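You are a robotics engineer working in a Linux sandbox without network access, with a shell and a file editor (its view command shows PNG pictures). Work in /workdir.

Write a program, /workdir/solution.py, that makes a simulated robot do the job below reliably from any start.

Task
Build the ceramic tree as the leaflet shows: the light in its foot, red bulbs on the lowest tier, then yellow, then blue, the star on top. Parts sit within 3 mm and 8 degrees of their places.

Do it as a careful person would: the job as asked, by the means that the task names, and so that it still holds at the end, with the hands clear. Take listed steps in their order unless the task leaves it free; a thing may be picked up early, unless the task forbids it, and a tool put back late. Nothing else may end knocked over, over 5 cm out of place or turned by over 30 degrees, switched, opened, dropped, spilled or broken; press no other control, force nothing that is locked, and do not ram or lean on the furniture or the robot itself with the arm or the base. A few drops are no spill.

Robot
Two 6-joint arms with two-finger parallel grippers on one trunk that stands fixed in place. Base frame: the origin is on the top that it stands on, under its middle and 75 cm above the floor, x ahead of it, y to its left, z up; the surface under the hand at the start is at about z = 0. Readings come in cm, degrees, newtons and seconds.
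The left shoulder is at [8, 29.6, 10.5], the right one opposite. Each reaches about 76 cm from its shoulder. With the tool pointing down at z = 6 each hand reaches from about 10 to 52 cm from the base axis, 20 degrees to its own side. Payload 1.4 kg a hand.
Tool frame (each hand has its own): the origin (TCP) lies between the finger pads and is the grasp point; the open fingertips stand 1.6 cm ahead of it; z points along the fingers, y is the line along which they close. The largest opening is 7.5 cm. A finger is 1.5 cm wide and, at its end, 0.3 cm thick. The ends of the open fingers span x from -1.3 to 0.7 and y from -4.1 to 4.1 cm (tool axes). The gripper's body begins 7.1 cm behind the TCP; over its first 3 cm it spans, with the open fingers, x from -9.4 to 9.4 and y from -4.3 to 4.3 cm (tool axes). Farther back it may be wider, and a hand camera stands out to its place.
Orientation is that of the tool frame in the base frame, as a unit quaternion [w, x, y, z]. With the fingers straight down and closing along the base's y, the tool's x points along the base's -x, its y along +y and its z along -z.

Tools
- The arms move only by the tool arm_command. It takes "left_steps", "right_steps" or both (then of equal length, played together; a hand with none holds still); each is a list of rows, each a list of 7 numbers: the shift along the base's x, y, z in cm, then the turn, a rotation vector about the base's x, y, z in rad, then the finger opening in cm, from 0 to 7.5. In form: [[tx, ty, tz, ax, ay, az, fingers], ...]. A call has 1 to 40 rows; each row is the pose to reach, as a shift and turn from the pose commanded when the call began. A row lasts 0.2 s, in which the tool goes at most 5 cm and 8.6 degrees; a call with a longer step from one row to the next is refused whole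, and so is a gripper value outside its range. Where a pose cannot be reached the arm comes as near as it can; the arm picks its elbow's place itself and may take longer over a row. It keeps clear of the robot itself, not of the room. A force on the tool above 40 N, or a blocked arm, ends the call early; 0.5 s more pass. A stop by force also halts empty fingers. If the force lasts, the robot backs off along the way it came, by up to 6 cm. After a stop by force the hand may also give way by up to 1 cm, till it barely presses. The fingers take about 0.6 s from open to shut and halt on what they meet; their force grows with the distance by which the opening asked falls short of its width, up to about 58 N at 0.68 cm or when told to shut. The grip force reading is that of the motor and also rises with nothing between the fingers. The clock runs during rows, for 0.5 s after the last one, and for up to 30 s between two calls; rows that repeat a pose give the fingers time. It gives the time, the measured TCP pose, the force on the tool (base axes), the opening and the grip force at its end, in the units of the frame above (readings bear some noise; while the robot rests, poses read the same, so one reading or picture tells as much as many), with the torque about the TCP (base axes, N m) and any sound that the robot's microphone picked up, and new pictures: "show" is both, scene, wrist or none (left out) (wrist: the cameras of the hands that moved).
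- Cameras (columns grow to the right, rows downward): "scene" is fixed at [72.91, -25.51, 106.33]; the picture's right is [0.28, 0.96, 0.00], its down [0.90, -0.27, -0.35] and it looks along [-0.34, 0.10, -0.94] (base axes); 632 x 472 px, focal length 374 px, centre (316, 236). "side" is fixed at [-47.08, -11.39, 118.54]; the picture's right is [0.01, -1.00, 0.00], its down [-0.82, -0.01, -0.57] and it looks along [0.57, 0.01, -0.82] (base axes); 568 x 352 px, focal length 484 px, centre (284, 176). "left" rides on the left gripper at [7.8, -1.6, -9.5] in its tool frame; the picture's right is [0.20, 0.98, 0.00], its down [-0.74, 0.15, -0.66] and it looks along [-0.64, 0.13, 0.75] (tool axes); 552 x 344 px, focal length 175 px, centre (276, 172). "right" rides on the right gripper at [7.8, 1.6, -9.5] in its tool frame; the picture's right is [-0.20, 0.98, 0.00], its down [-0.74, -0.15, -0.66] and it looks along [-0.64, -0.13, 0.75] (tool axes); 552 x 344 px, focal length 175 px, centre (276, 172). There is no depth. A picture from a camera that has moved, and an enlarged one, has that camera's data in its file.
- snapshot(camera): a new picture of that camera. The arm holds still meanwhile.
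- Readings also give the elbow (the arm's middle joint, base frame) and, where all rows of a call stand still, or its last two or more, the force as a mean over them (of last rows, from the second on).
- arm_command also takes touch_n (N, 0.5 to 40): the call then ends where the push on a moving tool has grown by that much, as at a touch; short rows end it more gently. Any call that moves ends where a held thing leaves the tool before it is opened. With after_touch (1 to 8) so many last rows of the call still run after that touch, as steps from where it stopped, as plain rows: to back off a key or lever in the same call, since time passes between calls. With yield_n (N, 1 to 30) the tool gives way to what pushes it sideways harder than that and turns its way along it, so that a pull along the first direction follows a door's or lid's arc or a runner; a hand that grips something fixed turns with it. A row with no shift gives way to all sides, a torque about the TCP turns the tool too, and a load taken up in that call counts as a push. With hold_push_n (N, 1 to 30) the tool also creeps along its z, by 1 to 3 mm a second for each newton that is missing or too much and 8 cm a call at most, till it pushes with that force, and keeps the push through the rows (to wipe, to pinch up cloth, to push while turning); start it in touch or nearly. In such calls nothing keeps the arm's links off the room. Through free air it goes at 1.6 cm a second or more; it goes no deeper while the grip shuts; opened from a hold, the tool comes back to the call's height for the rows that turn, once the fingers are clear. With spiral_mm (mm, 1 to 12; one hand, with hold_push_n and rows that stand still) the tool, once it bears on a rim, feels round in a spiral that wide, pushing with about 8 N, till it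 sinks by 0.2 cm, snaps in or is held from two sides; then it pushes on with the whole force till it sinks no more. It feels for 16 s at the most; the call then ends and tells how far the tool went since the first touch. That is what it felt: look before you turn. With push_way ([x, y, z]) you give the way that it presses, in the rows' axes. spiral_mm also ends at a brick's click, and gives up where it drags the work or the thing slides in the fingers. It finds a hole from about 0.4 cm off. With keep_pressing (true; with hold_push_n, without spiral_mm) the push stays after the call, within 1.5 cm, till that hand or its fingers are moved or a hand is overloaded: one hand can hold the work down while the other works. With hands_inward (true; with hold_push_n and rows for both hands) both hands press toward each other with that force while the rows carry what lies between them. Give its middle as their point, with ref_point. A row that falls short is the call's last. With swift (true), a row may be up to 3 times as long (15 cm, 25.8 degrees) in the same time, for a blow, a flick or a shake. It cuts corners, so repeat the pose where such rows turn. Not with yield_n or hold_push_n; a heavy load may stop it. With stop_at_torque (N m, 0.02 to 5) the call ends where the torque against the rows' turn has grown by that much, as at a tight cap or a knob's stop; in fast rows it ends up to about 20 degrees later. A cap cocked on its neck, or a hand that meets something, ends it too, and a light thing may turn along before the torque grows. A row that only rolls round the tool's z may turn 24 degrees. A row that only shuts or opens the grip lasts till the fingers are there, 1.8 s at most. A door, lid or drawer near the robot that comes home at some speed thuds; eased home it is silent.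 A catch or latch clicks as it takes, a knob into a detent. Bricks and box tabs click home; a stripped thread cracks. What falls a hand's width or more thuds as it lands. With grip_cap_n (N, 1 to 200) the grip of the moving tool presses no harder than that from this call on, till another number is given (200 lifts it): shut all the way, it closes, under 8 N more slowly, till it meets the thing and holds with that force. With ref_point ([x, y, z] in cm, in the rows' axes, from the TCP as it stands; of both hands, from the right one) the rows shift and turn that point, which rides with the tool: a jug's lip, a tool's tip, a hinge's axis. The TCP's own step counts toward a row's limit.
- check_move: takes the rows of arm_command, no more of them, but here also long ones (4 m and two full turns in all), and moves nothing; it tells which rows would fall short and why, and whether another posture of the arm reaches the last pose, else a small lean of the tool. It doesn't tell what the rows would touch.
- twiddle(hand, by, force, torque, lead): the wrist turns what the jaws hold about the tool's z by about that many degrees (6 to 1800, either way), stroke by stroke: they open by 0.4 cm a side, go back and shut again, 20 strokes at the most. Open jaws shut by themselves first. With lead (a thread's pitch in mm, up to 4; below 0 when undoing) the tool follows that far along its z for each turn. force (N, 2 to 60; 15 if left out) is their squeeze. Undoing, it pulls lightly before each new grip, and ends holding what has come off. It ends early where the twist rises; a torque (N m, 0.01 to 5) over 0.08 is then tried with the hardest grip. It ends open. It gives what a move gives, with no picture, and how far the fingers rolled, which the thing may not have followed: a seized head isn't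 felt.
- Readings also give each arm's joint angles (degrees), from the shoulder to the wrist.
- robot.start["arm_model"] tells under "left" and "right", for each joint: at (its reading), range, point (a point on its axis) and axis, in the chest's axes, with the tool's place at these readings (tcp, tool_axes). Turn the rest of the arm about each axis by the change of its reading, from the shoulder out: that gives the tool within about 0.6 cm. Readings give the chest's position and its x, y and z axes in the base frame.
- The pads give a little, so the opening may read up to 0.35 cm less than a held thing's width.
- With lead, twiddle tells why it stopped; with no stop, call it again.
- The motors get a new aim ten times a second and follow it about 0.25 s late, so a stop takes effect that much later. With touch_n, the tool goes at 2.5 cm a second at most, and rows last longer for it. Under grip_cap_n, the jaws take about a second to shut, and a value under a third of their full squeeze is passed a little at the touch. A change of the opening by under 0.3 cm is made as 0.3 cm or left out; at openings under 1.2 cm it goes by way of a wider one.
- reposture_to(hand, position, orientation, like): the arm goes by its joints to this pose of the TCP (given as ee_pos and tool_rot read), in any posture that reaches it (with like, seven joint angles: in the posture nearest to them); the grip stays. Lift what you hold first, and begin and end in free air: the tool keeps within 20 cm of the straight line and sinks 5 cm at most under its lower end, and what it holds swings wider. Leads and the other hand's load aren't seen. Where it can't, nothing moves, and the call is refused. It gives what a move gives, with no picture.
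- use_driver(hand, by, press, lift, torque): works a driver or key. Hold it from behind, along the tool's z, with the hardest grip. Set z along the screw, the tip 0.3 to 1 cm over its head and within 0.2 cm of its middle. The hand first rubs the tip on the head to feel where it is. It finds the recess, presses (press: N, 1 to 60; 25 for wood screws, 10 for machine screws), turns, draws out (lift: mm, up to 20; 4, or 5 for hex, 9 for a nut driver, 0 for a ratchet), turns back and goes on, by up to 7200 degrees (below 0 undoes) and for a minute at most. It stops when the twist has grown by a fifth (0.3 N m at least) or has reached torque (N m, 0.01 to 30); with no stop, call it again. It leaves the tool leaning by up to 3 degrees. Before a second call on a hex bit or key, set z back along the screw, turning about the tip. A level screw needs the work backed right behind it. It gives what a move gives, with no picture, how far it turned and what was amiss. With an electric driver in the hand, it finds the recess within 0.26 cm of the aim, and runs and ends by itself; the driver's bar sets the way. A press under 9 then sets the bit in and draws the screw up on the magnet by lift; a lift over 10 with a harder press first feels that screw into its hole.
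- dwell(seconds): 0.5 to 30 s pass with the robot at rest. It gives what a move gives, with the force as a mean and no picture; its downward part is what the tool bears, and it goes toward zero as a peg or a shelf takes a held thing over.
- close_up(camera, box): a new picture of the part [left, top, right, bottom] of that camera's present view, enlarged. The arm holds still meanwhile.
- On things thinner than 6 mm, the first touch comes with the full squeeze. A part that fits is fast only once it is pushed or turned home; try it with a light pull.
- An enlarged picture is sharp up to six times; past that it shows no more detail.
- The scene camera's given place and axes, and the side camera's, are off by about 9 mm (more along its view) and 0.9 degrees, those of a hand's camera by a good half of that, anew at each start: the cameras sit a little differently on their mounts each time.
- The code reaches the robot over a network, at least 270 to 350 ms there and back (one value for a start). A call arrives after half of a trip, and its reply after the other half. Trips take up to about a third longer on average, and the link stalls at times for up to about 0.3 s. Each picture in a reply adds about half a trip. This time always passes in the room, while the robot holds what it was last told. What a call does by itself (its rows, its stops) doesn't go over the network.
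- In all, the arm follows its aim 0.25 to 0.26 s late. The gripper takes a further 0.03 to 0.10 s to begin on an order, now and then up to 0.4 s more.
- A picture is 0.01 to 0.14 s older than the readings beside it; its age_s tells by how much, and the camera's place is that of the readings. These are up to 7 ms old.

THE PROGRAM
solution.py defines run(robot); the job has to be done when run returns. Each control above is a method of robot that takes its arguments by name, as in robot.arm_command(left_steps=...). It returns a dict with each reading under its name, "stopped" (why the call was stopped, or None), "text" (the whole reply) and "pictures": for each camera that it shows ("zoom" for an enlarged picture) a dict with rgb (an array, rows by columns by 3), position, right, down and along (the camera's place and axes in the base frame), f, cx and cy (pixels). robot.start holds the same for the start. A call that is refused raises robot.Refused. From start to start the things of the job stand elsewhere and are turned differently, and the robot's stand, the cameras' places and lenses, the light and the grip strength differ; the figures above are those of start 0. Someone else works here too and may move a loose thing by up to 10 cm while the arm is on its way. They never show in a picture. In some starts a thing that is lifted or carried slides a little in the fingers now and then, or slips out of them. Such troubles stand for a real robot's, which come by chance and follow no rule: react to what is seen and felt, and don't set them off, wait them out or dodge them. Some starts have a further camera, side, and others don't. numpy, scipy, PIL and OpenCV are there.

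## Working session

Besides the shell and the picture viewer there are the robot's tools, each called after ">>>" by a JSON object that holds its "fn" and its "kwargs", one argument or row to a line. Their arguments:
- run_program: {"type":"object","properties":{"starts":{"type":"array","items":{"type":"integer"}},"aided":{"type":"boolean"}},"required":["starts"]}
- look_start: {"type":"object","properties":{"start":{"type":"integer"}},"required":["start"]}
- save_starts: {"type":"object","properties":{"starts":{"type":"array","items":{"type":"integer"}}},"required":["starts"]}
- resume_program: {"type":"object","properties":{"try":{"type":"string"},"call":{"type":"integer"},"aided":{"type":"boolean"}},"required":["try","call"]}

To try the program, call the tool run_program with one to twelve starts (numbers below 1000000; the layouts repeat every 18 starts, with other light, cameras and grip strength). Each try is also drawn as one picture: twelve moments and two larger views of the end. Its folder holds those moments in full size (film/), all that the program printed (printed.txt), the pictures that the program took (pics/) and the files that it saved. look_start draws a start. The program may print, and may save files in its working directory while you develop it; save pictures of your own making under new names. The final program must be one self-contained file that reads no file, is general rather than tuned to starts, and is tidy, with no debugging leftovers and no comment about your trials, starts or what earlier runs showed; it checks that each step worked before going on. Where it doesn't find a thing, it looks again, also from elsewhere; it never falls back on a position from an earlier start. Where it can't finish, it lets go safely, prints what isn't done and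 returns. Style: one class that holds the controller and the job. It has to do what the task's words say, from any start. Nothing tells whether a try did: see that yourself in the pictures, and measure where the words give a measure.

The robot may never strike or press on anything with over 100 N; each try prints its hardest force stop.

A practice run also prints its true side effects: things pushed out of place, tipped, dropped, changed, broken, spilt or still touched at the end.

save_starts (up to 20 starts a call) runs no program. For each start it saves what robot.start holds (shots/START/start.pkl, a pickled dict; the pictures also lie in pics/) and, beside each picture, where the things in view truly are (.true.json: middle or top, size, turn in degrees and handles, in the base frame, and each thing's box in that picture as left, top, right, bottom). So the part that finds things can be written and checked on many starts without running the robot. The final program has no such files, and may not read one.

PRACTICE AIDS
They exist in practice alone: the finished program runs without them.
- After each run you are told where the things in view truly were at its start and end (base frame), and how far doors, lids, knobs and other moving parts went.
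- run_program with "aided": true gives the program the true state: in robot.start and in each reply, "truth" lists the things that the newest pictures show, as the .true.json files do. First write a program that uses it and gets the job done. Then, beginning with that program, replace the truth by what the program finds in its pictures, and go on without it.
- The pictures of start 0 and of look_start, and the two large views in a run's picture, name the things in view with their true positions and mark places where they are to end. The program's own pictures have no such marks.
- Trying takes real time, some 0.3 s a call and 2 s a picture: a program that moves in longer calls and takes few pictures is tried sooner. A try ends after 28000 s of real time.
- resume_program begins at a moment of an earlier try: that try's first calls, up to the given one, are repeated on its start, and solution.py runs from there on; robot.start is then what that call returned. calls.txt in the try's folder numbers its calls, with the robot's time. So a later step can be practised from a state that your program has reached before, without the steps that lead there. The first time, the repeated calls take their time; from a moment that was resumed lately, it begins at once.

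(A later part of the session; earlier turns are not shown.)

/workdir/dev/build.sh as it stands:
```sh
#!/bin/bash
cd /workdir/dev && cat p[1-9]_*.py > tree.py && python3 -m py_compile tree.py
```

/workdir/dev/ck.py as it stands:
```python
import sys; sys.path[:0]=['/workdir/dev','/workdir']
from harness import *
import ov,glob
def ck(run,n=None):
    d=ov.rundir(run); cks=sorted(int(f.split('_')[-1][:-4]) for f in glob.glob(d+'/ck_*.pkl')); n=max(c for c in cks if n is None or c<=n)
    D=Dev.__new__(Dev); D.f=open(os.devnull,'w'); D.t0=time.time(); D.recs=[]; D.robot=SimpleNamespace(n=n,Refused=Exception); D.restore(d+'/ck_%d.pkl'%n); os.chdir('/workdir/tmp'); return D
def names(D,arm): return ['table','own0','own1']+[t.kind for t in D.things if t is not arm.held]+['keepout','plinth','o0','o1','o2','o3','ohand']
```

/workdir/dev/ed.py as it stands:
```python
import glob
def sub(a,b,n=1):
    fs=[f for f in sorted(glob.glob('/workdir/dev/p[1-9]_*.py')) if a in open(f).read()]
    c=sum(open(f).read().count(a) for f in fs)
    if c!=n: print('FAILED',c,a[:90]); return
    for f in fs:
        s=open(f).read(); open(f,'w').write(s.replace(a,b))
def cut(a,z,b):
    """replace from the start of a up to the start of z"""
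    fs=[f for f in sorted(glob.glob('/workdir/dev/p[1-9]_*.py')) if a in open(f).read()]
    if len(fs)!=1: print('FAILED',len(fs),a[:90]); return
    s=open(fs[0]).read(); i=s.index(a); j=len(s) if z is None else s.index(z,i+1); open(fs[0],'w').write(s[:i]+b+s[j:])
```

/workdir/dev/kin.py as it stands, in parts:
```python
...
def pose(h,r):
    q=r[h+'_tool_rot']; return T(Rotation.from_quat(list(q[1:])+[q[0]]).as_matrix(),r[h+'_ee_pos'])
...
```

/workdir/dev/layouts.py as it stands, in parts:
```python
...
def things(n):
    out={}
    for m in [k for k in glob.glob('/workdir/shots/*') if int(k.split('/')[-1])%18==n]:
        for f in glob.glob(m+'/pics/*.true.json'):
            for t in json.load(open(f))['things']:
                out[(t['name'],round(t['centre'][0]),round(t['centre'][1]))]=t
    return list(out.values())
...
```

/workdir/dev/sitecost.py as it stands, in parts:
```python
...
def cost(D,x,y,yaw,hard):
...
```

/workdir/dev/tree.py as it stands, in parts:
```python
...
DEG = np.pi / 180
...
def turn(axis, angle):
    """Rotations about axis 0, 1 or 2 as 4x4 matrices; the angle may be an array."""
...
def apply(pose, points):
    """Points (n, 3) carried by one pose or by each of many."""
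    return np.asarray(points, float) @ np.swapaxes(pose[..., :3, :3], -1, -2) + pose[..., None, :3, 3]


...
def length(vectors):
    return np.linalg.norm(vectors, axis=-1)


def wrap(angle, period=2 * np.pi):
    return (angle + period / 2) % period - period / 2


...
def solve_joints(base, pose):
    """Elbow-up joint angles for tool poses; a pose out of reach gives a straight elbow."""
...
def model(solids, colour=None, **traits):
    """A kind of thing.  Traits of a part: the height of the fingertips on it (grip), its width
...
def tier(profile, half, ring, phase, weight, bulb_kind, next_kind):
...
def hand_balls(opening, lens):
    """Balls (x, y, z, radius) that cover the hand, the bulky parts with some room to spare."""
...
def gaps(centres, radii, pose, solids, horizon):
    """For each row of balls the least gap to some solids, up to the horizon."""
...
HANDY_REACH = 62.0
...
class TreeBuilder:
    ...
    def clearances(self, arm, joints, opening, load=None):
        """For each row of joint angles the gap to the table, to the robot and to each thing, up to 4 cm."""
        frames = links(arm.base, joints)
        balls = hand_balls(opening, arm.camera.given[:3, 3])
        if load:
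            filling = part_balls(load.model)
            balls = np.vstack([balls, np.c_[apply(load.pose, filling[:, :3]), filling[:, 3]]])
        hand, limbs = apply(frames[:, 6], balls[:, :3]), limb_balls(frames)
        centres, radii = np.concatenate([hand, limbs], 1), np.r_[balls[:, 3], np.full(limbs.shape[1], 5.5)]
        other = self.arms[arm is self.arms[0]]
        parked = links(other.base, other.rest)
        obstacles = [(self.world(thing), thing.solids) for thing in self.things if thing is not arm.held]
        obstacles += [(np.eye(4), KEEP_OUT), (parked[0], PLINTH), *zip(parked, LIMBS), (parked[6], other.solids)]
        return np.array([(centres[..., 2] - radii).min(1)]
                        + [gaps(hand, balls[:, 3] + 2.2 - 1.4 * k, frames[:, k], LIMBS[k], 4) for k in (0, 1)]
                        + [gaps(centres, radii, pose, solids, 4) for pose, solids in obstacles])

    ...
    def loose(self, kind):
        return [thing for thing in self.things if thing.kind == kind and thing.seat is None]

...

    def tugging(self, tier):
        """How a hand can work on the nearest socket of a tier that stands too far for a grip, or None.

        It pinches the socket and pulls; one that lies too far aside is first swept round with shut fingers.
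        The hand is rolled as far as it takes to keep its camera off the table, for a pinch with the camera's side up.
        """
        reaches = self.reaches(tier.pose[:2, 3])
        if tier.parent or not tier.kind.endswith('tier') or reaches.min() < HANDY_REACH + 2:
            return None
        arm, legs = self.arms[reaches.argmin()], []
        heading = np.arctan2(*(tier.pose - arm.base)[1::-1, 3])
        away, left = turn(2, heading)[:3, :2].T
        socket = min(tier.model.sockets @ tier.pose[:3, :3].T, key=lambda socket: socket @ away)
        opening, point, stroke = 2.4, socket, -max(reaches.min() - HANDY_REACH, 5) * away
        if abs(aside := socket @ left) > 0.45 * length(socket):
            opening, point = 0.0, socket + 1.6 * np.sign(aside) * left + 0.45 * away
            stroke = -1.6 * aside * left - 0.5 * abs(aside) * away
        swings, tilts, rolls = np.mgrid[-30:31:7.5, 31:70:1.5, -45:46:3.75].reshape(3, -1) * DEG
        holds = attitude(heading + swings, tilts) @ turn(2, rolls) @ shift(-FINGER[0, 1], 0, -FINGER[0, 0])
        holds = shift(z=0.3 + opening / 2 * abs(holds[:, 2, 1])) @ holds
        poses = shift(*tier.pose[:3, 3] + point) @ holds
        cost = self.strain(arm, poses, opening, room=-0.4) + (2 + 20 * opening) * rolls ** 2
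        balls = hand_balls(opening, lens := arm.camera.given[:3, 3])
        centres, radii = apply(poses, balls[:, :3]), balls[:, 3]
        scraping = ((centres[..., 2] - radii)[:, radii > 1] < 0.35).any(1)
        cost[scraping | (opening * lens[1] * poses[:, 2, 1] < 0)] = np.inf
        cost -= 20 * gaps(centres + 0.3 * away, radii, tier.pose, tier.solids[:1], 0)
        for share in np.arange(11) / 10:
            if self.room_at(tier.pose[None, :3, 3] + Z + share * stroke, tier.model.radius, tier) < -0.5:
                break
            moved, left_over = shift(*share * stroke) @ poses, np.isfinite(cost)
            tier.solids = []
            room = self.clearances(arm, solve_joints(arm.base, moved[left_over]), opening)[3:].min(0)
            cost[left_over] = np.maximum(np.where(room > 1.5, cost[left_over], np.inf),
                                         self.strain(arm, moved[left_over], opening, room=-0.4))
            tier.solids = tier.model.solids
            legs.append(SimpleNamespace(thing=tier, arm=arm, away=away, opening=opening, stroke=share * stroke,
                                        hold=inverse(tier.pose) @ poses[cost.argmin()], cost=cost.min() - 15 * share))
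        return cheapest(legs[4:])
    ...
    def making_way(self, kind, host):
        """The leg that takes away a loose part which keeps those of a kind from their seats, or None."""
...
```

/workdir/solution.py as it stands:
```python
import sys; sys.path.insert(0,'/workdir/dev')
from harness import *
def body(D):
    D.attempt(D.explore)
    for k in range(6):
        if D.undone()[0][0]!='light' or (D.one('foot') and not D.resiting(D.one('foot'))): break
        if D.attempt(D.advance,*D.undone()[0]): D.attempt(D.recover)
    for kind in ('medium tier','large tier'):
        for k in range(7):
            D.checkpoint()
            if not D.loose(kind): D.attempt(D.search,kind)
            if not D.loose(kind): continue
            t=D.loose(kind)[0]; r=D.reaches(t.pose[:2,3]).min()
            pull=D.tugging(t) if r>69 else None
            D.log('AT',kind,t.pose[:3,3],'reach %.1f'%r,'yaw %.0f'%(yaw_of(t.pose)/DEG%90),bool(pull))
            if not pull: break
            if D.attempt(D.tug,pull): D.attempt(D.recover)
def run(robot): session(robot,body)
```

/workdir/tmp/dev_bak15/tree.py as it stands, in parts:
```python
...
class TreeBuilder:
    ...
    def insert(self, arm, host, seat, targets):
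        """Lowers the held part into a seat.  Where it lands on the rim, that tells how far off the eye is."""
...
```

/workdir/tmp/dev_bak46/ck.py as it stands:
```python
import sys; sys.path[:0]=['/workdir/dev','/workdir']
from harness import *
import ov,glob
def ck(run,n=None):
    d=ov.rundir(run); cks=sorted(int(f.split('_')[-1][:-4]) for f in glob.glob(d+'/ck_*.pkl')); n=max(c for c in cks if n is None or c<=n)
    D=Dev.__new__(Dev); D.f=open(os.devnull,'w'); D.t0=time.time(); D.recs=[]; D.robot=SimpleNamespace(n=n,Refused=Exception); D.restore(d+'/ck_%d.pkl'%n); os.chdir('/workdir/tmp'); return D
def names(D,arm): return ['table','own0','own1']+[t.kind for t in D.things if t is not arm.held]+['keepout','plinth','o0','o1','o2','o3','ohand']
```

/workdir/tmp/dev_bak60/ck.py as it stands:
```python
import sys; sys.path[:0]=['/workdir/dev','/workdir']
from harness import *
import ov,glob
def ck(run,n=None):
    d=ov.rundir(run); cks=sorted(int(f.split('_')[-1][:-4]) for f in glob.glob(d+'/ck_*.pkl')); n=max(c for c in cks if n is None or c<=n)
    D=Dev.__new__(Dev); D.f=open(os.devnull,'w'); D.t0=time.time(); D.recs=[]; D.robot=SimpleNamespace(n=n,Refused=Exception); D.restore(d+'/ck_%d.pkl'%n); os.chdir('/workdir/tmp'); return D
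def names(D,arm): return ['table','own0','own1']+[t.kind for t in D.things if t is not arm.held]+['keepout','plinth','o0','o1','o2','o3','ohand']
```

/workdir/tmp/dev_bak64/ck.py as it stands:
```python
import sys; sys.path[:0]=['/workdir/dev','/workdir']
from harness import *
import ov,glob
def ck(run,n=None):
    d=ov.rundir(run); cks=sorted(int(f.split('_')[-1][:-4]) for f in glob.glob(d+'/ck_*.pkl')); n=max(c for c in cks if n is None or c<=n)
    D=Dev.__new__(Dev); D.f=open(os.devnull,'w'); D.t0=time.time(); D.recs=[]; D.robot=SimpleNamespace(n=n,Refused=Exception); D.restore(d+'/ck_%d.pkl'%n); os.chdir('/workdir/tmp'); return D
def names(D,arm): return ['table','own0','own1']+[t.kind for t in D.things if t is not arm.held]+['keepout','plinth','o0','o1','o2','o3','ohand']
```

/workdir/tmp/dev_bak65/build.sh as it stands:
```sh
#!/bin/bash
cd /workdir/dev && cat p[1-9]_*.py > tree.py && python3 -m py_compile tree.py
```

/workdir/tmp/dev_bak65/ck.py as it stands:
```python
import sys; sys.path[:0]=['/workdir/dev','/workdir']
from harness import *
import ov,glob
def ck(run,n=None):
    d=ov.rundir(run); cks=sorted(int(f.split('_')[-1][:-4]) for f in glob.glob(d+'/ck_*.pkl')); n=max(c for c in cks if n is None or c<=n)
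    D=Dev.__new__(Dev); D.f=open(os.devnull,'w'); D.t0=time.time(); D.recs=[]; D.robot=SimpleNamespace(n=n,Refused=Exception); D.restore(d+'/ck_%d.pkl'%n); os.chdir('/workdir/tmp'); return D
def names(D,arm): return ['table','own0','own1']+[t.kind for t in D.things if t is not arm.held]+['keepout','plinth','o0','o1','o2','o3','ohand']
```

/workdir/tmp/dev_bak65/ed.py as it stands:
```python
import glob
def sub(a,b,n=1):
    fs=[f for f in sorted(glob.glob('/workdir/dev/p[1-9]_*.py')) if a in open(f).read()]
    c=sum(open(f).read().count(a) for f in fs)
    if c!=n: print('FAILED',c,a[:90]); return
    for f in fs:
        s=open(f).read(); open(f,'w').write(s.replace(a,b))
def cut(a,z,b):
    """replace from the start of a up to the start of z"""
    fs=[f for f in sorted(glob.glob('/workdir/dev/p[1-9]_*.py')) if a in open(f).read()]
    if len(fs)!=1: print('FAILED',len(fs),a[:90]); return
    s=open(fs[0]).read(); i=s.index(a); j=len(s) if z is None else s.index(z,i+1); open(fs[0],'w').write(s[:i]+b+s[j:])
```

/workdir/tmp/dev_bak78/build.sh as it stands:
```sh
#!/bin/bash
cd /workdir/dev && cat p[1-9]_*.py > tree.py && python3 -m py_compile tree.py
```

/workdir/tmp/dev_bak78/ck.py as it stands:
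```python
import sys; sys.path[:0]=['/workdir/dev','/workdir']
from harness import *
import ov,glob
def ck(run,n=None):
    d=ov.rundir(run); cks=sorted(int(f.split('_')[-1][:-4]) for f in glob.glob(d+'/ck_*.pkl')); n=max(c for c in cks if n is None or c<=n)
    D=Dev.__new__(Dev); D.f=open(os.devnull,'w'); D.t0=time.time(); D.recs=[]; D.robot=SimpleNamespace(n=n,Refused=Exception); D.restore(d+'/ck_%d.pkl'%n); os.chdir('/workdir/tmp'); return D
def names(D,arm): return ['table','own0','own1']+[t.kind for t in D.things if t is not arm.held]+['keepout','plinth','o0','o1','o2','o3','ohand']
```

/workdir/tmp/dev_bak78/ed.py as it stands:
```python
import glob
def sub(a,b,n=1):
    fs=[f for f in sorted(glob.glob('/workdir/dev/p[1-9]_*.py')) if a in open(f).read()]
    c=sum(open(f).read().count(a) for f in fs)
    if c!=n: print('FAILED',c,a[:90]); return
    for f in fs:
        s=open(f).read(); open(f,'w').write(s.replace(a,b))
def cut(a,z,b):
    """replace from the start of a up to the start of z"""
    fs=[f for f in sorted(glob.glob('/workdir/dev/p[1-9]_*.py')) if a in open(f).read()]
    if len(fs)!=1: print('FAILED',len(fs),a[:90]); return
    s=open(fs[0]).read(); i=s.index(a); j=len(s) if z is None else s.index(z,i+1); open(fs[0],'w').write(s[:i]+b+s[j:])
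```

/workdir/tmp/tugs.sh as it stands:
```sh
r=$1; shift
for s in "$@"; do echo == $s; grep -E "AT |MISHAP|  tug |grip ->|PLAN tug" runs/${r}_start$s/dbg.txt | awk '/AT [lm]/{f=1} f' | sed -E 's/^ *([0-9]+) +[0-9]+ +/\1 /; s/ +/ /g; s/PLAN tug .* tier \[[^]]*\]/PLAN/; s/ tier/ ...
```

>>> {"fn": "run_program", "kwargs": {
  "starts": [294,330,348,455]
}}

```text
start 294: the program ran to its end; ended at 272 s after 141 calls; force stops 1, the hardest at 40 N; side effects: none; picture: runs/084_start294/film.png
truly, at the start (base frame, cm): tree foot middle [53.1, -1.0, 2.8], turned -3.0 degrees; battery light middle [59.9, -12.9, 1.3], turned 119.0 degrees; large tree tier middle [80.0, -9.6, 3.0], turned 14.0 degrees; red peg bulb middle [9.3, -7.4, 1.9], turned 73.0 degrees; red peg bulb middle [31.3, 12.0, 1.9], turned -124.0 degrees; red peg bulb middle [9.8, 15.5, 1.9], turned 26.0 degrees; red peg bulb middle [25.8, 24.5, 1.9], turned -60.0 degrees; medium tree tier middle [69.1, 13.0, 2.8], turned -8.0 degrees; yellow peg bulb middle [31.9, 18.4, 1.9], turned -119.0 degrees; yellow peg bulb middle [65.6, -0.6, 1.9], turned -155.0 degrees; yellow peg bulb middle [29.1, -5.8, 1.9], turned 104.0 degrees; yellow peg bulb middle [16.1, 13.2, 1.9], turned -24.0 degrees; small tree tier middle [28.8, -12.8, 2.6], turned 92.0 degrees; blue peg bulb middle [49.6, -15.5, 1.9], turned -127.0 degrees; blue peg bulb middle [58.2, 8.9, 1.9], turned 84.0 degrees; blue peg bulb middle [26.3, 16.9, 1.9], turned -166.0 degrees
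truly, at the end (base frame, cm): tree foot middle [41.0, -19.8, 2.8], turned 91.0 degrees; battery light middle [59.2, -14.4, 1.3], turned 113.0 degrees; large tree tier middle [73.0, -15.8, 3.0], turned -8.0 degrees; red peg bulb middle [9.3, -7.4, 1.9], turned 73.0 degrees; red peg bulb middle [31.3, 12.0, 1.9], turned -124.0 degrees; red peg bulb middle [9.8, 15.5, 1.9], turned 26.0 degrees; red peg bulb middle [25.8, 24.5, 1.9], turned -60.0 degrees; medium tree tier middle [69.1, 13.0, 2.8], turned -8.0 degrees; yellow peg bulb middle [31.9, 18.4, 1.9], turned -119.0 degrees; yellow peg bulb middle [65.6, -0.6, 1.9], turned -155.0 degrees; yellow peg bulb middle [29.1, -5.8, 1.9], turned 104.0 degrees; yellow peg bulb middle [16.1, 13.2, 1.9], turned -24.0 degrees; small tree tier middle [28.8, -12.8, 2.6], turned 92.0 degrees; blue peg bulb middle [49.6, -15.5, 1.9], turned -127.0 degrees; blue peg bulb middle [58.2, 8.9, 1.9], turned 84.0 degrees; blue peg bulb middle [26.3, 16.9, 1.9], turned -166.0 degrees

start 330: the program ran to its end; ended at 324 s after 172 calls; force stops 0; side effects: none; picture: runs/084_start330/film.png
truly, at the start (base frame, cm): tree foot middle [53.1, -1.0, 2.8], turned -3.0 degrees; battery light middle [59.9, -12.9, 1.3], turned 119.0 degrees; large tree tier middle [80.0, -9.6, 3.0], turned 14.0 degrees; red peg bulb middle [9.3, -7.4, 1.9], turned 73.0 degrees; red peg bulb middle [31.3, 12.0, 1.9], turned -124.0 degrees; red peg bulb middle [9.8, 15.5, 1.9], turned 26.0 degrees; red peg bulb middle [25.8, 24.5, 1.9], turned -60.0 degrees; medium tree tier middle [69.1, 13.0, 2.8], turned -8.0 degrees; yellow peg bulb middle [31.9, 18.4, 1.9], turned -119.0 degrees; yellow peg bulb middle [65.6, -0.6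, 1.9], turned -155.0 degrees; yellow peg bulb middle [29.1, -5.8, 1.9], turned 104.0 degrees; yellow peg bulb middle [16.1, 13.2, 1.9], turned -24.0 degrees; small tree tier middle [28.8, -12.8, 2.6], turned 92.0 degrees; blue peg bulb middle [49.6, -15.5, 1.9], turned -127.0 degrees; blue peg bulb middle [58.2, 8.9, 1.9], turned 84.0 degrees; blue peg bulb middle [26.3, 16.9, 1.9], turned -166.0 degrees
truly, at the end (base frame, cm): tree foot middle [40.7, -19.8, 2.8], turned 91.0 degrees; battery light middle [59.9, -12.9, 1.3], turned 119.0 degrees; large tree tier middle [84.3, -4.2, 3.0], turned -5.0 degrees; red peg bulb middle [9.3, -7.4, 1.9], turned 73.0 degrees; red peg bulb middle [31.3, 12.0, 1.9], turned -124.0 degrees; red peg bulb middle [9.8, 15.5, 1.9], turned 26.0 degrees; red peg bulb middle [25.8, 24.5, 1.9], turned -60.0 degrees; medium tree tier middle [69.1, 13.0, 2.8], turned -8.0 degrees; yellow peg bulb middle [31.9, 18.4, 1.9], turned -119.0 degrees; yellow peg bulb middle [65.6, -0.6, 1.9], turned -155.0 degrees; yellow peg bulb middle [29.1, -5.8, 1.9], turned 104.0 degrees; yellow peg bulb middle [16.1, 13.2, 1.9], turned -24.0 degrees; small tree tier middle [28.8, -12.8, 2.6], turned 92.0 degrees; blue peg bulb middle [49.6, -15.5, 1.9], turned -127.0 degrees; blue peg bulb middle [58.2, 8.9, 1.9], turned 84.0 degrees; blue peg bulb middle [26.3, 16.9, 1.9], turned -166.0 degrees

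start 348: the program ran to its end; ended at 271 s after 150 calls; force stops 0; side effects: none; picture: runs/084_start348/film.png
truly, at the start (base frame, cm): tree foot middle [53.1, -1.0, 2.8], turned -3.0 degrees; battery light middle [59.9, -12.9, 1.3], turned 119.0 degrees; large tree tier middle [80.0, -9.6, 3.0], turned 14.0 degrees; red peg bulb middle [9.3, -7.4, 1.9], turned 73.0 degrees; red peg bulb middle [31.3, 12.0, 1.9], turned -124.0 degrees; red peg bulb middle [9.8, 15.5, 1.9], turned 26.0 degrees; red peg bulb middle [25.8, 24.5, 1.9], turned -60.0 degrees; medium tree tier middle [69.1, 13.0, 2.8], turned -8.0 degrees; yellow peg bulb middle [31.9, 18.4, 1.9], turned -119.0 degrees; yellow peg bulb middle [65.6, -0.6, 1.9], turned -155.0 degrees; yellow peg bulb middle [29.1, -5.8, 1.9], turned 104.0 degrees; yellow peg bulb middle [16.1, 13.2, 1.9], turned -24.0 degrees; small tree tier middle [28.8, -12.8, 2.6], turned 92.0 degrees; blue peg bulb middle [49.6, -15.5, 1.9], turned -127.0 degrees; blue peg bulb middle [58.2, 8.9, 1.9], turned 84.0 degrees; blue peg bulb middle [26.3, 16.9, 1.9], turned -166.0 degrees
truly, at the end (base frame, cm): tree foot middle [41.1, -20.0, 2.8], turned 91.0 degrees; battery light middle [59.9, -12.9, 1.3], turned 119.0 degrees; large tree tier middle [82.0, -4.3, 3.0], turned -16.0 degrees; red peg bulb middle [9.3, -7.4, 1.9], turned 73.0 degrees; red peg bulb middle [31.3, 12.0, 1.9], turned -124.0 degrees; red peg bulb middle [9.8, 15.5, 1.9], turned 26.0 degrees; red peg bulb middle [25.8, 24.5, 1.9], turned -60.0 degrees; medium tree tier middle [69.1, 13.0, 2.8], turned -8.0 degrees; yellow peg bulb middle [31.9, 18.4, 1.9], turned -119.0 degrees; yellow peg bulb middle [65.6, -0.6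, 1.9], turned -155.0 degrees; yellow peg bulb middle [29.1, -5.8, 1.9], turned 104.0 degrees; yellow peg bulb middle [16.1, 13.2, 1.9], turned -24.0 degrees; small tree tier middle [28.8, -12.8, 2.6], turned 92.0 degrees; blue peg bulb middle [49.6, -15.5, 1.9], turned -127.0 degrees; blue peg bulb middle [58.2, 8.9, 1.9], turned 84.0 degrees; blue peg bulb middle [26.3, 16.9, 1.9], turned -166.0 degrees

start 455: the program ran to its end; ended at 196 s after 107 calls; force stops 0; side effects: none; picture: runs/084_start455/film.png
truly, at the start (base frame, cm): tree foot middle [58.1, 7.3, 2.8], turned 82.0 degrees; battery light middle [42.7, -18.7, 1.3], turned 138.0 degrees; large tree tier middle [79.3, -15.6, 3.0], turned 14.0 degrees; red peg bulb middle [32.8, -13.8, 1.9], turned -128.0 degrees; red peg bulb middle [21.4, -7.9, 1.9], turned -111.0 degrees; red peg bulb middle [30.2, -9.0, 1.9], turned 7.0 degrees; red peg bulb middle [42.6, 9.6, 1.9], turned 137.0 degrees; medium tree tier middle [80.2, 11.1, 2.8], turned 131.0 degrees; yellow peg bulb middle [32.6, 11.5, 1.9], turned -29.0 degrees; yellow peg bulb middle [49.5, -14.4, 1.9], turned 44.0 degrees; yellow peg bulb middle [53.0, -3.2, 1.9], turned 25.0 degrees; yellow peg bulb middle [47.0, -3.3, 1.9], turned -171.0 degrees; small tree tier middle [24.9, 22.0, 2.6], turned -92.0 degrees; blue peg bulb middle [56.7, 17.7, 1.9], turned -151.0 degrees; blue peg bulb middle [58.1, -15.0, 1.9], turned -67.0 degrees; blue peg bulb middle [14.1, 4.4, 1.9], turned -134.0 degrees
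truly, at the end (base frame, cm): tree foot middle [32.2, -23.8, 2.8], turned 1.0 degrees; battery light middle [42.7, -18.7, 1.3], turned 138.0 degrees; large tree tier middle [75.1, -17.6, 3.0], turned 46.0 degrees; red peg bulb middle [32.8, -13.8, 1.9], turned -128.0 degrees; red peg bulb middle [21.4, -7.9, 1.9], turned -111.0 degrees; red peg bulb middle [30.2, -9.0, 1.9], turned 7.0 degrees; red peg bulb middle [42.6, 9.6, 1.9], turned 137.0 degrees; medium tree tier middle [80.2, 11.1, 2.8], turned 131.0 degrees; yellow peg bulb middle [32.6, 11.5, 1.9], turned -29.0 degrees; yellow peg bulb middle [49.5, -14.4, 1.9], turned 44.0 degrees; yellow peg bulb middle [53.0, -3.2, 1.9], turned 25.0 degrees; yellow peg bulb middle [47.0, -3.3, 1.9], turned -171.0 degrees; small tree tier middle [24.9, 22.0, 2.6], turned -92.0 degrees; blue peg bulb middle [56.7, 17.7, 1.9], turned -151.0 degrees; blue peg bulb middle [58.1, -15.0, 1.9], turned -67.0 degrees; blue peg bulb middle [14.1, 4.4, 1.9], turned -134.0 degrees
```

```bash
cd /workdir; bash tmp/tugs.sh 084 294 330 348 455; grep -h "MISHAP\|TEXT" runs/084_start{294,330,348,455}/dbg.txt | cut -c1-180
```

```text
== 294
57 AT medium [68.2 12.99 0. ] reach 63.9 yaw 82 False
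57 AT large [79.09 -9.69 -0.01] reach 75.6 yaw 13 True|PLAN 0.0 [-4.45 6.85 0. ] cost -10.8|MISHAP tug RuntimeError the right arm was stopped: stopped in row 16 (right hand): the 
75 AT large [78.88 -9.75 -0.01] reach 75.3 yaw 29 True|PLAN 0.0 [-0.18 -6.4 -0. ] cost -10.3| miss [-0.02 0.11 0.52]|grip -> 0.0 0.0
95 AT large [79.14 -8.03 -0. ] reach 76.0 yaw 1 True|PLAN 0.0 [-3.25 4.77 0. ] cost -11.1| miss [0.14 0.02 0.55]|grip -> 0.0 0.3
115 AT large [79. -6.59 -0. ] reach 76.3 yaw 77 True|PLAN 2.4 [-6.8 -2.2 -0. ] cost 6.5| miss [0.21 0.08 1.23]|grip -> 1.87 15.9
136 AT large [73.4 -7.68 -0. ] reach 70.6 yaw 86 True|PLAN 2.4 [-3.27 -1.1 -0. ] cost -1.1|MISHAP tug RuntimeError the large is not where it was
141 AT large [ 72.11 -16.01 -0. ] reach 67.2 yaw 81 False
== 330
57 AT medium [68.3 13.07 0. ] reach 63.7 yaw 82 False
57 AT large [79.27 -9.6 -0.01] reach 75.6 yaw 13 True|PLAN 0.0 [-4.47 6.81 0. ] cost -10.8| miss [0.05 0.23 0.47]|grip -> 0.0 13.7
77 AT large [79.5 -7.73 -0. ] reach 76.3 yaw 89 True|PLAN 2.4 [-10.93 -3.39 -0. ] cost 13.6| miss [0.32 0.26 1.24]|grip -> 0.0 0.0
97 AT large [80.54 -7.4 -0. ] reach 77.4 yaw 4 True|PLAN 0.0 [-3.62 5.25 0. ] cost -10.7| miss [0.32 0. 0.58]|grip -> 0.0 0.0
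114 AT large [80.45 -5.83 -0. ] reach 77.8 yaw 80 True|PLAN 2.4 [-7.49 -2.49 -0. ] cost 12.3| miss [0.57 0.26 1.78]|grip -> 1.85 15.5|MISHAP slide RuntimeError the right arm was stopped: stopped in row 20 (right hand): t
132 AT large [80.91 -5.46 -0. ] reach 78.3 yaw 84 True|PLAN 2.4 [-9.3 -3.11 -0. ] cost 14.1| miss [0.41 0.27 1.54]|grip -> 1.9 16.8|MISHAP slide RuntimeError the right arm was stopped: stopped in row 5 (right hand): th
153 AT large [82.54 -4.79 -0. ] reach 80.1 yaw 81 True|PLAN 2.4 [-6.86 -2.31 -0. ] cost 23.9| miss [0.43 0.07 1.15]|grip -> 1.43 0.2|MISHAP slide RuntimeError the right arm was stopped: stopped in row 1 (right hand): th
172 AT large [83.64 -4.27 -0. ] reach 81.3 yaw 85 False
== 348
57 AT medium [68.11 13.14 0.01] reach 63.9 yaw 82 False
57 AT large [79. -9.54 -0.02] reach 75.4 yaw 13 True|PLAN 0.0 [-4.46 6.84 0. ] cost -10.8| miss [0.17 0.13 0.56]|grip -> 0.02 0.0
74 AT large [79.03 -7.03 0. ] reach 76.2 yaw 84 True|PLAN 2.4 [-8.09 -2.57 -0. ] cost 11.5| miss [0.43 0.22 1.21]|grip -> 0.0 0.4
91 AT large [80.1 -6.76 0. ] reach 77.2 yaw 89 True|PLAN 2.4 [-10.17 -3.22 -0. ] cost 13.9| miss [0.28 0.25 1.16]|grip -> 0.0 0.1
108 AT large [81.16 -6.31 0. ] reach 78.4 yaw 3 True|PLAN 0.0 [-3.49 4.99 0. ] cost -10.1| miss [0.19 0. 0.56]|grip -> 0.0 0.0
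129 AT large [80.97 -4.53 -0. ] reach 78.8 yaw 77 True|PLAN 2.4 [-6.34 -2.17 -0. ] cost 19.1| miss [ 0.24 -0.02 1.05]|grip -> 1.82 17.1|MISHAP slide RuntimeError the right arm was stopped: stopped in row 3 (right hand): th
150 AT large [80.98 -4.34 0. ] reach 78.8 yaw 74 False
== 455
76 AT medium [80.4 11.18 0. ] reach 76.7 yaw 41 False
76 AT large [ 79.39 -15.65 -0. ] reach 73.7 yaw 13 True|PLAN 0.0 [-0.85 -8.17 -0. ] cost -10.7| miss [0.21 0.2 0.51]|grip -> 0.0 40.4
92 AT large [ 80.44 -17.89 -0. ] reach 74.3 yaw 32 True|PLAN 2.4 [-7.28 -1.22 -0. ] cost -1.7| miss [0.05 0.31 1.17]|grip -> 1.76 16.5
107 AT large [ 74.95 -17.6 0. ] reach 69.0 yaw 46 False
  74   146    TEXT stopped in row 16 (right hand): the force on the tool passed its limit at 40 N (the readings are from after the stop); the commanded pose is now the measured one
  74   146 MISHAP tug RuntimeError the right arm was stopped: stopped in row 16 (right hand): the force on the tool passed its limit at 40 N (the readings are from after the stop);
 138   273 MISHAP tug RuntimeError the large tier is not where it was
 125   240    TEXT stopped in row 20 (right hand): the held thing left the tool; the commanded pose is now the measured one
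 125   240 MISHAP slide RuntimeError the right arm was stopped: stopped in row 20 (right hand): the held thing left the tool; the commanded pose is now the measured one
 146   287    TEXT stopped in row 5 (right hand): the held thing left the tool; the commanded pose is now the measured one
 146   287 MISHAP slide RuntimeError the right arm was stopped: stopped in row 5 (right hand): the held thing left the tool; the commanded pose is now the measured one
 165   322    TEXT stopped in row 1 (right hand): the held thing left the tool; the commanded pose is now the measured one
 165   322 MISHAP slide RuntimeError the right arm was stopped: stopped in row 1 (right hand): the held thing left the tool; the commanded pose is now the measured one
 143   269    TEXT stopped in row 3 (right hand): the held thing left the tool; the commanded pose is now the measured one
 143   269 MISHAP slide RuntimeError the right arm was stopped: stopped in row 3 (right hand): the held thing left the tool; the commanded pose is now the measured one
```

```bash
cd /workdir/dev; export OMP_NUM_THREADS=1; python3 - <<'E'
from ed import *
sub("""        heading = np.arctan2(*(tier.pose - arm.base)[1::-1, 3])
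        away, left = turn(2, heading)[:3, :2].T
""","""        heading, lens = np.arctan2(*(tier.pose - arm.base)[1::-1, 3]), arm.camera.given[:3, 3]
        away, left = turn(2, heading - np.sign(lens[1]) * 15 * DEG)[:3, :2].T
""")
sub("lens := arm.camera.given[:3, 3])","lens)")
sub("The hand is rolled as far as it takes to keep its camera off the table, for a pinch with the camera's side up.",
"The hand is rolled to keep its camera off the table, for a pinch with the camera's side up, which\n        sets the fingers askew.")
E
bash build.sh; cd ..; cat > tmp/t7.py <<'E'
import sys,re; sys.path.insert(0,'/workdir/dev')
from ck import *
def show(run,n,kind):
    D=ck(run,n); tier=(D.loose(kind+' tier')+[None])[0]
    if tier is None: return
    t=time.time(); l=D.tugging(tier)
    if l is None: return print(run,n,kind,None)
    P=tier.pose@l.hold; b=hand_balls(l.opening,l.arm.camera.given[:3,3]); c=apply(P,b[:,:3]); y=P[:3,1]
    d=tier.pose[:3,3]-P[:3,3]; fh=np.arctan2(-y[0],y[1])
    print(run,n,kind,'op',l.opening,'cost %.1f'%l.cost,'stroke',l.stroke[:2].round(1),'z',P[2,:3],'fh %.0f'%(wrap(fh-np.arctan2(l.away[1],l.away[0]))/DEG),'mis %.0f'%(wrap(fh-np.arctan2(d[1],d[0]))/DEG),'h %.2f'%(c[-4,2]-1.7),'g %.2f'%gaps(c[None],b[:,3],tier.pose,tier.solids[:1],3)[0],'el %.0f'%(solve_joints(l.arm.base,P)[2]/DEG))
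if __name__=='__main__':
  for a in [('84:330',n,'large') for n in (57,77,97,114)]+[('84:455',76,'medium'),('84:455',76,'large'),('84:455',92,'large')]+[('65:185',n,'medium') for n in (308,326,340,368)]+[('78:419',n,'medium') for n in (320,336,353,372)]: show(*a)
E
python3 tmp/t7.py
```

```text
84:330 57 large op 0.0 cost -9.5 stroke [-1.8 -6.2] z [-0.65  0.57 -0.51] fh -9 mis 29 h 0.44 g 0.34 el 39
84:455 76 medium None
84:455 76 large op 0.0 cost -10.6 stroke [-2.  -5.3] z [-0.7   0.4  -0.59] fh -11 mis 24 h 0.83 g 0.33 el 37
65:185 308 medium None
65:185 326 medium op 0.0 cost -10.9 stroke [-1.6 -4.9] z [-0.65 -0.57 -0.51] fh 24 mis 69 h 0.47 g 0.87 el 44
65:185 340 medium op 0.0 cost -10.7 stroke [-1.4 -4.3] z [-0.65 -0.57 -0.51] fh 24 mis 65 h 0.47 g 0.76 el 40
65:185 368 medium op 2.4 cost 21.0 stroke [-10.2   0.3] z [-0.67 -0.58 -0.46] fh 22 mis 42 h 0.50 g 0.35 el 34
78:419 320 medium None
78:419 336 medium op 0.0 cost -10.5 stroke [-1.8 -5.8] z [-0.62 -0.62 -0.48] fh 33 mis 82 h 0.53 g 1.01 el 45
78:419 353 medium op 0.0 cost -11.7 stroke [-1.8  6.2] z [-0.75 -0.25 -0.62] fh 4 mis -45 h 0.42 g 0.76 el 46
78:419 372 medium op 0.0 cost -12.4 stroke [-1.8 -4.9] z [-0.75 -0.1  -0.66] fh -3 mis 42 h 0.62 g 0.73 el 56
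```

```bash
cd /workdir/dev; export OMP_NUM_THREADS=1; python3 - <<'E'
from ed import *
cut('    def tugging(self, tier):','        swings, tilts, rolls','''    def tugging(self, tier):
        """How a hand can work on one of the near sockets of a tier that stands too far for a grip, or None.

        The hand is rolled to keep its camera off the table; that sets the fingers askew, so the socket had best
        lie a little to the camera's side.
        """
        reaches = self.reaches(tier.pose[:2, 3])
        if tier.parent or not tier.kind.endswith('tier') or reaches.min() < HANDY_REACH + 2:
            return None
        arm, sockets = self.arms[reaches.argmin()], tier.model.sockets @ tier.pose[:3, :3].T
        heading = np.arctan2(*(tier.pose - arm.base)[1::-1, 3])
        ahead, aside = (sockets @ turn(2, heading)[:3, :2]).T
        aside -= 0.25 * length(sockets) * np.sign(arm.camera.given[1, 3])
        near = [k for k in abs(aside).argsort() if ahead[k] < 0]
        return next(filter(None, (self.tugging_at(arm, tier, heading, sockets[k], aside[k]) for k in near)), None)

    def tugging_at(self, arm, tier, heading, socket, aside):
        """A pinch of a socket and a pull; or, where it lies too far aside, a sweep with shut fingers; or None."""
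        away, left = turn(2, heading)[:3, :2].T
        legs, lens = [], arm.camera.given[:3, 3]
        opening, point, stroke = 2.4, socket, -max(length((tier.pose - arm.base)[:2, 3]) - HANDY_REACH, 5) * away
        if abs(aside) > 0.45 * length(socket):
            opening, point = 0.0, socket + 1.6 * np.sign(aside) * left + 0.45 * away
            stroke = -1.6 * aside * left - 0.5 * abs(aside) * away
''')
E
bash build.sh; cd ..; grep -n "def tugging" -A52 dev/tree.py | sed -n 20,32p; python3 tmp/t7.py
```

```text
1682-        legs, lens = [], arm.camera.given[:3, 3]
1683-        opening, point, stroke = 2.4, socket, -max(length((tier.pose - arm.base)[:2, 3]) - HANDY_REACH, 5) * away
1684-        if abs(aside) > 0.45 * length(socket):
1685-            opening, point = 0.0, socket + 1.6 * np.sign(aside) * left + 0.45 * away
1686-            stroke = -1.6 * aside * left - 0.5 * abs(aside) * away
1687-        swings, tilts, rolls = np.mgrid[-30:31:7.5, 31:70:1.5, -45:46:3.75].reshape(3, -1) * DEG
1688-        holds = attitude(heading + swings, tilts) @ turn(2, rolls) @ shift(-FINGER[0, 1], 0, -FINGER[0, 0])
1689-        holds = shift(z=0.3 + opening / 2 * abs(holds[:, 2, 1])) @ holds
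1690-        poses = shift(*tier.pose[:3, 3] + point) @ holds
1691-        cost = self.strain(arm, poses, opening, room=-0.4) + (2 + 20 * opening) * rolls ** 2
1692-        balls = hand_balls(opening, lens)
1693-        centres, radii = apply(poses, balls[:, :3]), balls[:, 3]
1694-        scraping = ((centres[..., 2] - radii)[:, radii > 1] < 0.35).any(1)
84:330 57 large op 0.0 cost -8.4 stroke [-0.1 -5.9] z [-0.67  0.52 -0.53] fh -30 mis 22 h 0.42 g 0.72 el 38
84:455 76 medium None
84:455 76 large op 2.4 cost 9.8 stroke [-4.6 -0.9] z [-0.74  0.31 -0.59] fh -36 mis 3 h 0.65 g 0.03 el 33
65:185 308 medium op 0.0 cost -9.8 stroke [-4.2 -6.8] z [-0.62 -0.62 -0.48] fh 56 mis 99 h 0.52 g 0.93 el 36
65:185 326 medium op 0.0 cost -10.6 stroke [-2.9 -4.5] z [-0.65 -0.57 -0.51] fh 39 mis 70 h 0.47 g 0.50 el 40
65:185 340 medium op 0.0 cost -10.4 stroke [-2.5 -3.8] z [-0.62 -0.62 -0.48] fh 41 mis 68 h 0.52 g 0.40 el 42
65:185 368 medium op 2.4 cost 22.5 stroke [-8.2  2.4] z [-0.67 -0.58 -0.46] fh 37 mis 42 h 0.50 g 0.35 el 34
78:419 320 medium None
78:419 336 medium op 0.0 cost -10.2 stroke [-3.4 -5.3] z [-0.62 -0.62 -0.48] fh 48 mis 84 h 0.53 g 0.67 el 41
78:419 353 medium op 0.0 cost -12.0 stroke [-0.1  5.7] z [-0.76 -0.15 -0.64] fh 7 mis -56 h 0.40 g 1.15 el 43
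78:419 372 medium op 0.0 cost -12.2 stroke [-3.  -4.4] z [-0.76 -0.15 -0.64] fh 15 mis 46 h 0.40 g 0.42 el 57
```

```bash
cd /workdir; export OMP_NUM_THREADS=1; cat > tmp/t8.py <<'E'
import sys,re; sys.path.insert(0,'/workdir/dev')
from ck import *
for run,n in (('84:455',76),('78:419',320),('65:185',308)):
    D=ck(run,n); tier=D.loose('medium tier')[0]; st=D.strain; ra=D.room_at; out=[]
    def strain(arm,poses,*a,**k):
        c=st(arm,poses,*a,**k); f=np.isfinite(c)
        b=hand_balls(0,arm.camera.given[:3,3]); ce=apply(poses,b[:,:3]); h=(ce[...,2]-b[:,3])[:,b[:,3]>1].min(1) if len(poses) else np.zeros(0)
        out.append('%d/%d(h>.35:%d max %.2f)'%(f.sum(),len(c),(h[f]>0.35).sum(),h[f].max(initial=-9))); return c
    def room_at(*a): r=ra(*a); out.append('room %.1f'%r[0]); return r
    D.strain=strain; D.room_at=room_at; D.tugging(tier); print(run,n,D.arms[0].errors[:6]/DEG,' '.join(out)[:700])
E
python3 tmp/t8.py
```

```text
84:455 76 [-0.03  1.15 -1.13  1.26 -0.32 -1.33] 0/5850(h>.35:0 max -9.00) room 4.2 0/0(h>.35:0 max -9.00) room 3.9 0/0(h>.35:0 max -9.00) room 3.6 0/0(h>.35:0 max -9.00) room 3.3 0/0(h>.35:0 max -9.00) room 3.0 0/0(h>.35:0 max -9.00) room 2.7 0/0(h>.35:0 max -9.00) room 2.4 0/0(h>.35:0 max -9.00) room 2.1 0/0(h>.35:0 max -9.00) room 1.8 0/0(h>.35:0 max -9.00) room 1.5 0/0(h>.35:0 max -9.00) room 1.3 0/0(h>.35:0 max -9.00) 18/5850(h>.35:6 max 0.89) room 4.2 6/6(h>.35:6 max 0.89) room 4.3 0/0(h>.35:0 max -9.00) room 4.9 0/0(h>.35:0 max -9.00) room 5.4 0/0(h>.35:0 max -9.00) room 6.0 0/0(h>.35:0 max -9.00) room 6.0 0/0(h>.35:0 max -9.00) room 6.0 0/0(h>.35:0 max -9.00) room 6.0 0/0(h>.35:0 max -9.00) room 6.0 0/0(h>.35:0 max -9.00) room 6.0 
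78:419 320 [-0.06  0.88 -0.66  0.96 -0.33 -1.42] 0/5850(h>.35:0 max -9.00) room 4.9 0/0(h>.35:0 max -9.00) room 4.4 0/0(h>.35:0 max -9.00) room 4.1 0/0(h>.35:0 max -9.00) room 3.8 0/0(h>.35:0 max -9.00) room 3.4 0/0(h>.35:0 max -9.00) room 3.1 0/0(h>.35:0 max -9.00) room 2.8 0/0(h>.35:0 max -9.00) room 2.5 0/0(h>.35:0 max -9.00) room 2.2 0/0(h>.35:0 max -9.00) room 2.0 0/0(h>.35:0 max -9.00) room 1.7 0/0(h>.35:0 max -9.00) 35/5850(h>.35:12 max 1.21) room 4.9 12/12(h>.35:12 max 1.21) room 5.4 0/0(h>.35:0 max -9.00) room 6.0 0/0(h>.35:0 max -9.00) room 6.0 0/0(h>.35:0 max -9.00) room 6.0 0/0(h>.35:0 max -9.00) room 6.0 0/0(h>.35:0 max -9.00) room 6.0 0/0(h>.35:0 max -9.00) room 6.0 0/0(h>.35:0 max -9.00) room 6.0 0/0(h>.35:0 max -9.00) room 
65:185 308 [-0.16  0.84 -0.5   0.97 -0.17 -1.23] 0/5850(h>.35:0 max -9.00) room 4.3 0/0(h>.35:0 max -9.00) room 3.9 0/0(h>.35:0 max -9.00) room 3.5 0/0(h>.35:0 max -9.00) room 3.2 0/0(h>.35:0 max -9.00) room 2.9 0/0(h>.35:0 max -9.00) room 2.5 0/0(h>.35:0 max -9.00) room 2.2 0/0(h>.35:0 max -9.00) room 1.9 0/0(h>.35:0 max -9.00) room 1.6 0/0(h>.35:0 max -9.00) room 1.3 0/0(h>.35:0 max -9.00) room 1.1 0/0(h>.35:0 max -9.00) 40/5850(h>.35:13 max 1.18) room 4.3 13/13(h>.35:13 max 1.18) room 4.9 1/1(h>.35:1 max 0.52) room 5.5 1/1(h>.35:1 max 0.52) room 6.0 1/1(h>.35:1 max 0.52) room 6.0 1/1(h>.35:1 max 0.52) room 6.0 1/1(h>.35:1 max 0.52) room 6.0 1/1(h>.35:1 max 0.52) room 6.0 1/1(h>.35:1 max 0.52) room 6.0 1/1(h>.35:1 max 0.52) room 6.0 1/1(
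```

```bash
cd /workdir; export OMP_NUM_THREADS=1; cat > tmp/t8.py <<'E'
import sys,re; sys.path.insert(0,'/workdir/dev')
from ck import *
for run,n in (('84:455',76),('78:419',320),('65:185',308)):
    D=ck(run,n); tier=D.loose('medium tier')[0]; cl=D.clearances; out=[]
    def clearances(arm,j,op,load=None):
        c=cl(arm,j,op,load)
        if sys._getframe(1).f_code.co_name=='tugging_at' and len(j):
            k=c[3:].min(0).argmax(); i=c[3:,k].argmin(); out.append('%s %.2f'%(D.things[i].kind+str(D.things[i].pose[:2,3].round(0)) if i<len(D.things) else i,c[3+i,k]))
        return c
    D.clearances=clearances; D.tugging(tier); print(run,n,out[:6])
    D.clearances=cl
    if n!=76: p=D.making_way('medium tier',D.one('large tier')); print(p and (p.thing.kind,p.thing.pose[:2,3],p.cost))
E
python3 tmp/t8.py
```

```text
84:455 76 ['leaflet[52. 23.] 0.33']
78:419 320 ['leaflet[52. 24.] 1.30']
None
65:185 308 ['leaflet[52. 24.] 1.76', 'leaflet[52. 24.] 2.17', 'leaflet[52. 24.] 2.54', 'leaflet[52. 24.] 2.90', 'leaflet[52. 24.] 3.24', 'leaflet[52. 24.] 3.56']
('yellow bulb', array([ 49.11, -14.58]), np.float64(3.0261147002503277))
```

```bash
cd /workdir/dev; export OMP_NUM_THREADS=1; python3 - <<'E'
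from ed import *
cut("        balls = hand_balls(opening, lens)\n        centres, radii = apply(poses","        for share in np.arange(11)",
"""        balls = hand_balls(opening, arm.camera.given[:3, 3])
        centres, radii = apply(poses, balls[:, :3]), balls[:, 3]
        lowest = (centres[..., 2] - radii)[:, radii > 1].min(1)
        cost += np.where(lowest > -0.1, 5 * np.maximum(0.35 - lowest, 0), np.inf)
        cost -= 20 * gaps(centres + 0.3 * away, radii, tier.pose, tier.solids[:1], 0)
""")
sub("""        away, left = turn(2, heading)[:3, :2].T
        legs, lens = [], arm.camera.given[:3, 3]
""","""        (away, left), legs = turn(2, heading)[:3, :2].T, []
""")
E
bash build.sh; cd ..; python3 tmp/t7.py; python3 tmp/t8.py | cut -c1-200
```

```text
84:330 57 large op 0.0 cost -8.4 stroke [-0.1 -5.9] z [-0.67  0.52 -0.53] fh -30 mis 22 h 0.42 g 0.72 el 38
84:455 76 medium None
84:455 76 large op 2.4 cost 9.0 stroke [-4.6 -0.9] z [-0.76  0.31 -0.57] fh -36 mis 4 h 0.30 g 0.04 el 39
65:185 308 medium op 0.0 cost -9.8 stroke [-4.2 -6.8] z [-0.62 -0.62 -0.48] fh 56 mis 99 h 0.52 g 0.93 el 36
65:185 326 medium op 0.0 cost -10.6 stroke [-2.9 -4.5] z [-0.65 -0.57 -0.51] fh 39 mis 70 h 0.47 g 0.50 el 40
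65:185 340 medium op 0.0 cost -10.4 stroke [-2.5 -3.8] z [-0.62 -0.62 -0.48] fh 41 mis 68 h 0.52 g 0.40 el 42
65:185 368 medium op 2.4 cost 20.1 stroke [-8.2  2.4] z [-0.7  -0.54 -0.46] fh 35 mis 40 h 0.07 g 0.32 el 32
78:419 320 medium op 0.0 cost -9.3 stroke [-4.2 -6.8] z [-0.63 -0.63 -0.46] fh 55 mis 98 h 0.22 g 0.93 el 41
78:419 336 medium op 0.0 cost -10.2 stroke [-3.4 -5.3] z [-0.62 -0.62 -0.48] fh 48 mis 84 h 0.53 g 0.67 el 41
78:419 353 medium op 0.0 cost -12.0 stroke [-0.1  5.7] z [-0.76 -0.15 -0.64] fh 7 mis -56 h 0.40 g 1.15 el 43
78:419 372 medium op 0.0 cost -12.2 stroke [-3.  -4.4] z [-0.76 -0.15 -0.64] fh 15 mis 46 h 0.40 g 0.42 el 57
84:455 76 ['leaflet[52. 23.] 0.64']
78:419 320 ['leaflet[52. 24.] 1.58', 'leaflet[52. 24.] 1.95', 'leaflet[52. 24.] 2.30', 'leaflet[52. 24.] 2.63', 'leaflet[52. 24.] 2.96', 'leaflet[52. 24.] 3.26']
('yellow bulb', array([ 49.26, -14.32]), np.float64(3.0294545251180613))
65:185 308 ['leaflet[52. 24.] 1.76', 'leaflet[52. 24.] 2.34', 'leaflet[52. 24.] 2.77', 'leaflet[52. 24.] 3.11', 'leaflet[52. 24.] 3.43', 'leaflet[52. 24.] 3.74']
('yellow bulb', array([ 49.11, -14.58]), np.float64(3.0261147002503277))
```

```bash
cd /workdir/dev; export OMP_NUM_THREADS=1; python3 - <<'E'
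from ed import *
sub("""            room = self.clearances(arm, solve_joints(arm.base, moved[left_over]), opening)[3:].min(0)
            cost[left_over] = np.maximum(np.where(room > 1.5, cost[left_over], np.inf),
""","""            room = self.clearances(arm, solve_joints(arm.base, moved[left_over]), opening)[3:3 + len(needed)]
            cost[left_over] = np.maximum(np.where((room > needed).all(0), cost[left_over], np.inf),
""")
sub("""        for share in np.arange(11) / 10:
""","""        needed = np.array([[0.3 if thing.kind == 'leaflet' else 1.5] for thing in self.things])
        for share in np.arange(11) / 10:
""")
E
bash build.sh; cd ..; python3 tmp/t7.py | head -4; grep -n "def tugging(" -A50 dev/tree.py | tail -16
```

```text
84:330 57 large op 0.0 cost -8.4 stroke [-0.1 -5.9] z [-0.67  0.52 -0.53] fh -30 mis 22 h 0.42 g 0.72 el 38
84:455 76 medium op 0.0 cost -9.2 stroke [-4.2 -6.8] z [-0.62 -0.62 -0.48] fh 56 mis 99 h 0.56 g 0.92 el 34
84:455 76 large op 2.4 cost 9.0 stroke [-4.6 -0.9] z [-0.76  0.31 -0.57] fh -36 mis 4 h 0.30 g 0.04 el 39
65:185 308 medium op 0.0 cost -10.1 stroke [-4.2 -6.8] z [-0.62 -0.62 -0.48] fh 48 mis 93 h 0.52 g 0.93 el 41
1698-            if self.room_at(tier.pose[None, :3, 3] + Z + share * stroke, tier.model.radius, tier) < -0.5:
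1699-                break
1700-            moved, left_over = shift(*share * stroke) @ poses, np.isfinite(cost)
1701-            tier.solids = []
1702-            room = self.clearances(arm, solve_joints(arm.base, moved[left_over]), opening)[3:3 + len(needed)]
1703-            cost[left_over] = np.maximum(np.where((room > needed).all(0), cost[left_over], np.inf),
1704-                                         self.strain(arm, moved[left_over], opening, room=-0.4))
1705-            tier.solids = tier.model.solids
1706-            legs.append(SimpleNamespace(thing=tier, arm=arm, away=away, opening=opening, stroke=share * stroke,
1707-                                        hold=inverse(tier.pose) @ poses[cost.argmin()], cost=cost.min() - 15 * share))
1708-        return cheapest(legs[4:])
1709-    # ------------------------------------------------------------ picking and placing
1710-
1711-    def steer(self, arm, move, goal, look, tolerance):
1712-        """Moves to the pose that goal() gives, if that is near and free, and corrects by sight till it is there."""
1713-        for attempt in range(7):
```

```bash
cd /workdir; head -c 100 dev/p8_hands.py | head -2; sed -i '1i\\' dev/p8_hands.py; bash dev/build.sh; tail -2 solution.py
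```

```text
    # ------------------------------------------------------------ picking and placing

            if D.attempt(D.tug,pull): D.attempt(D.recover)
def run(robot): session(robot,body)
```

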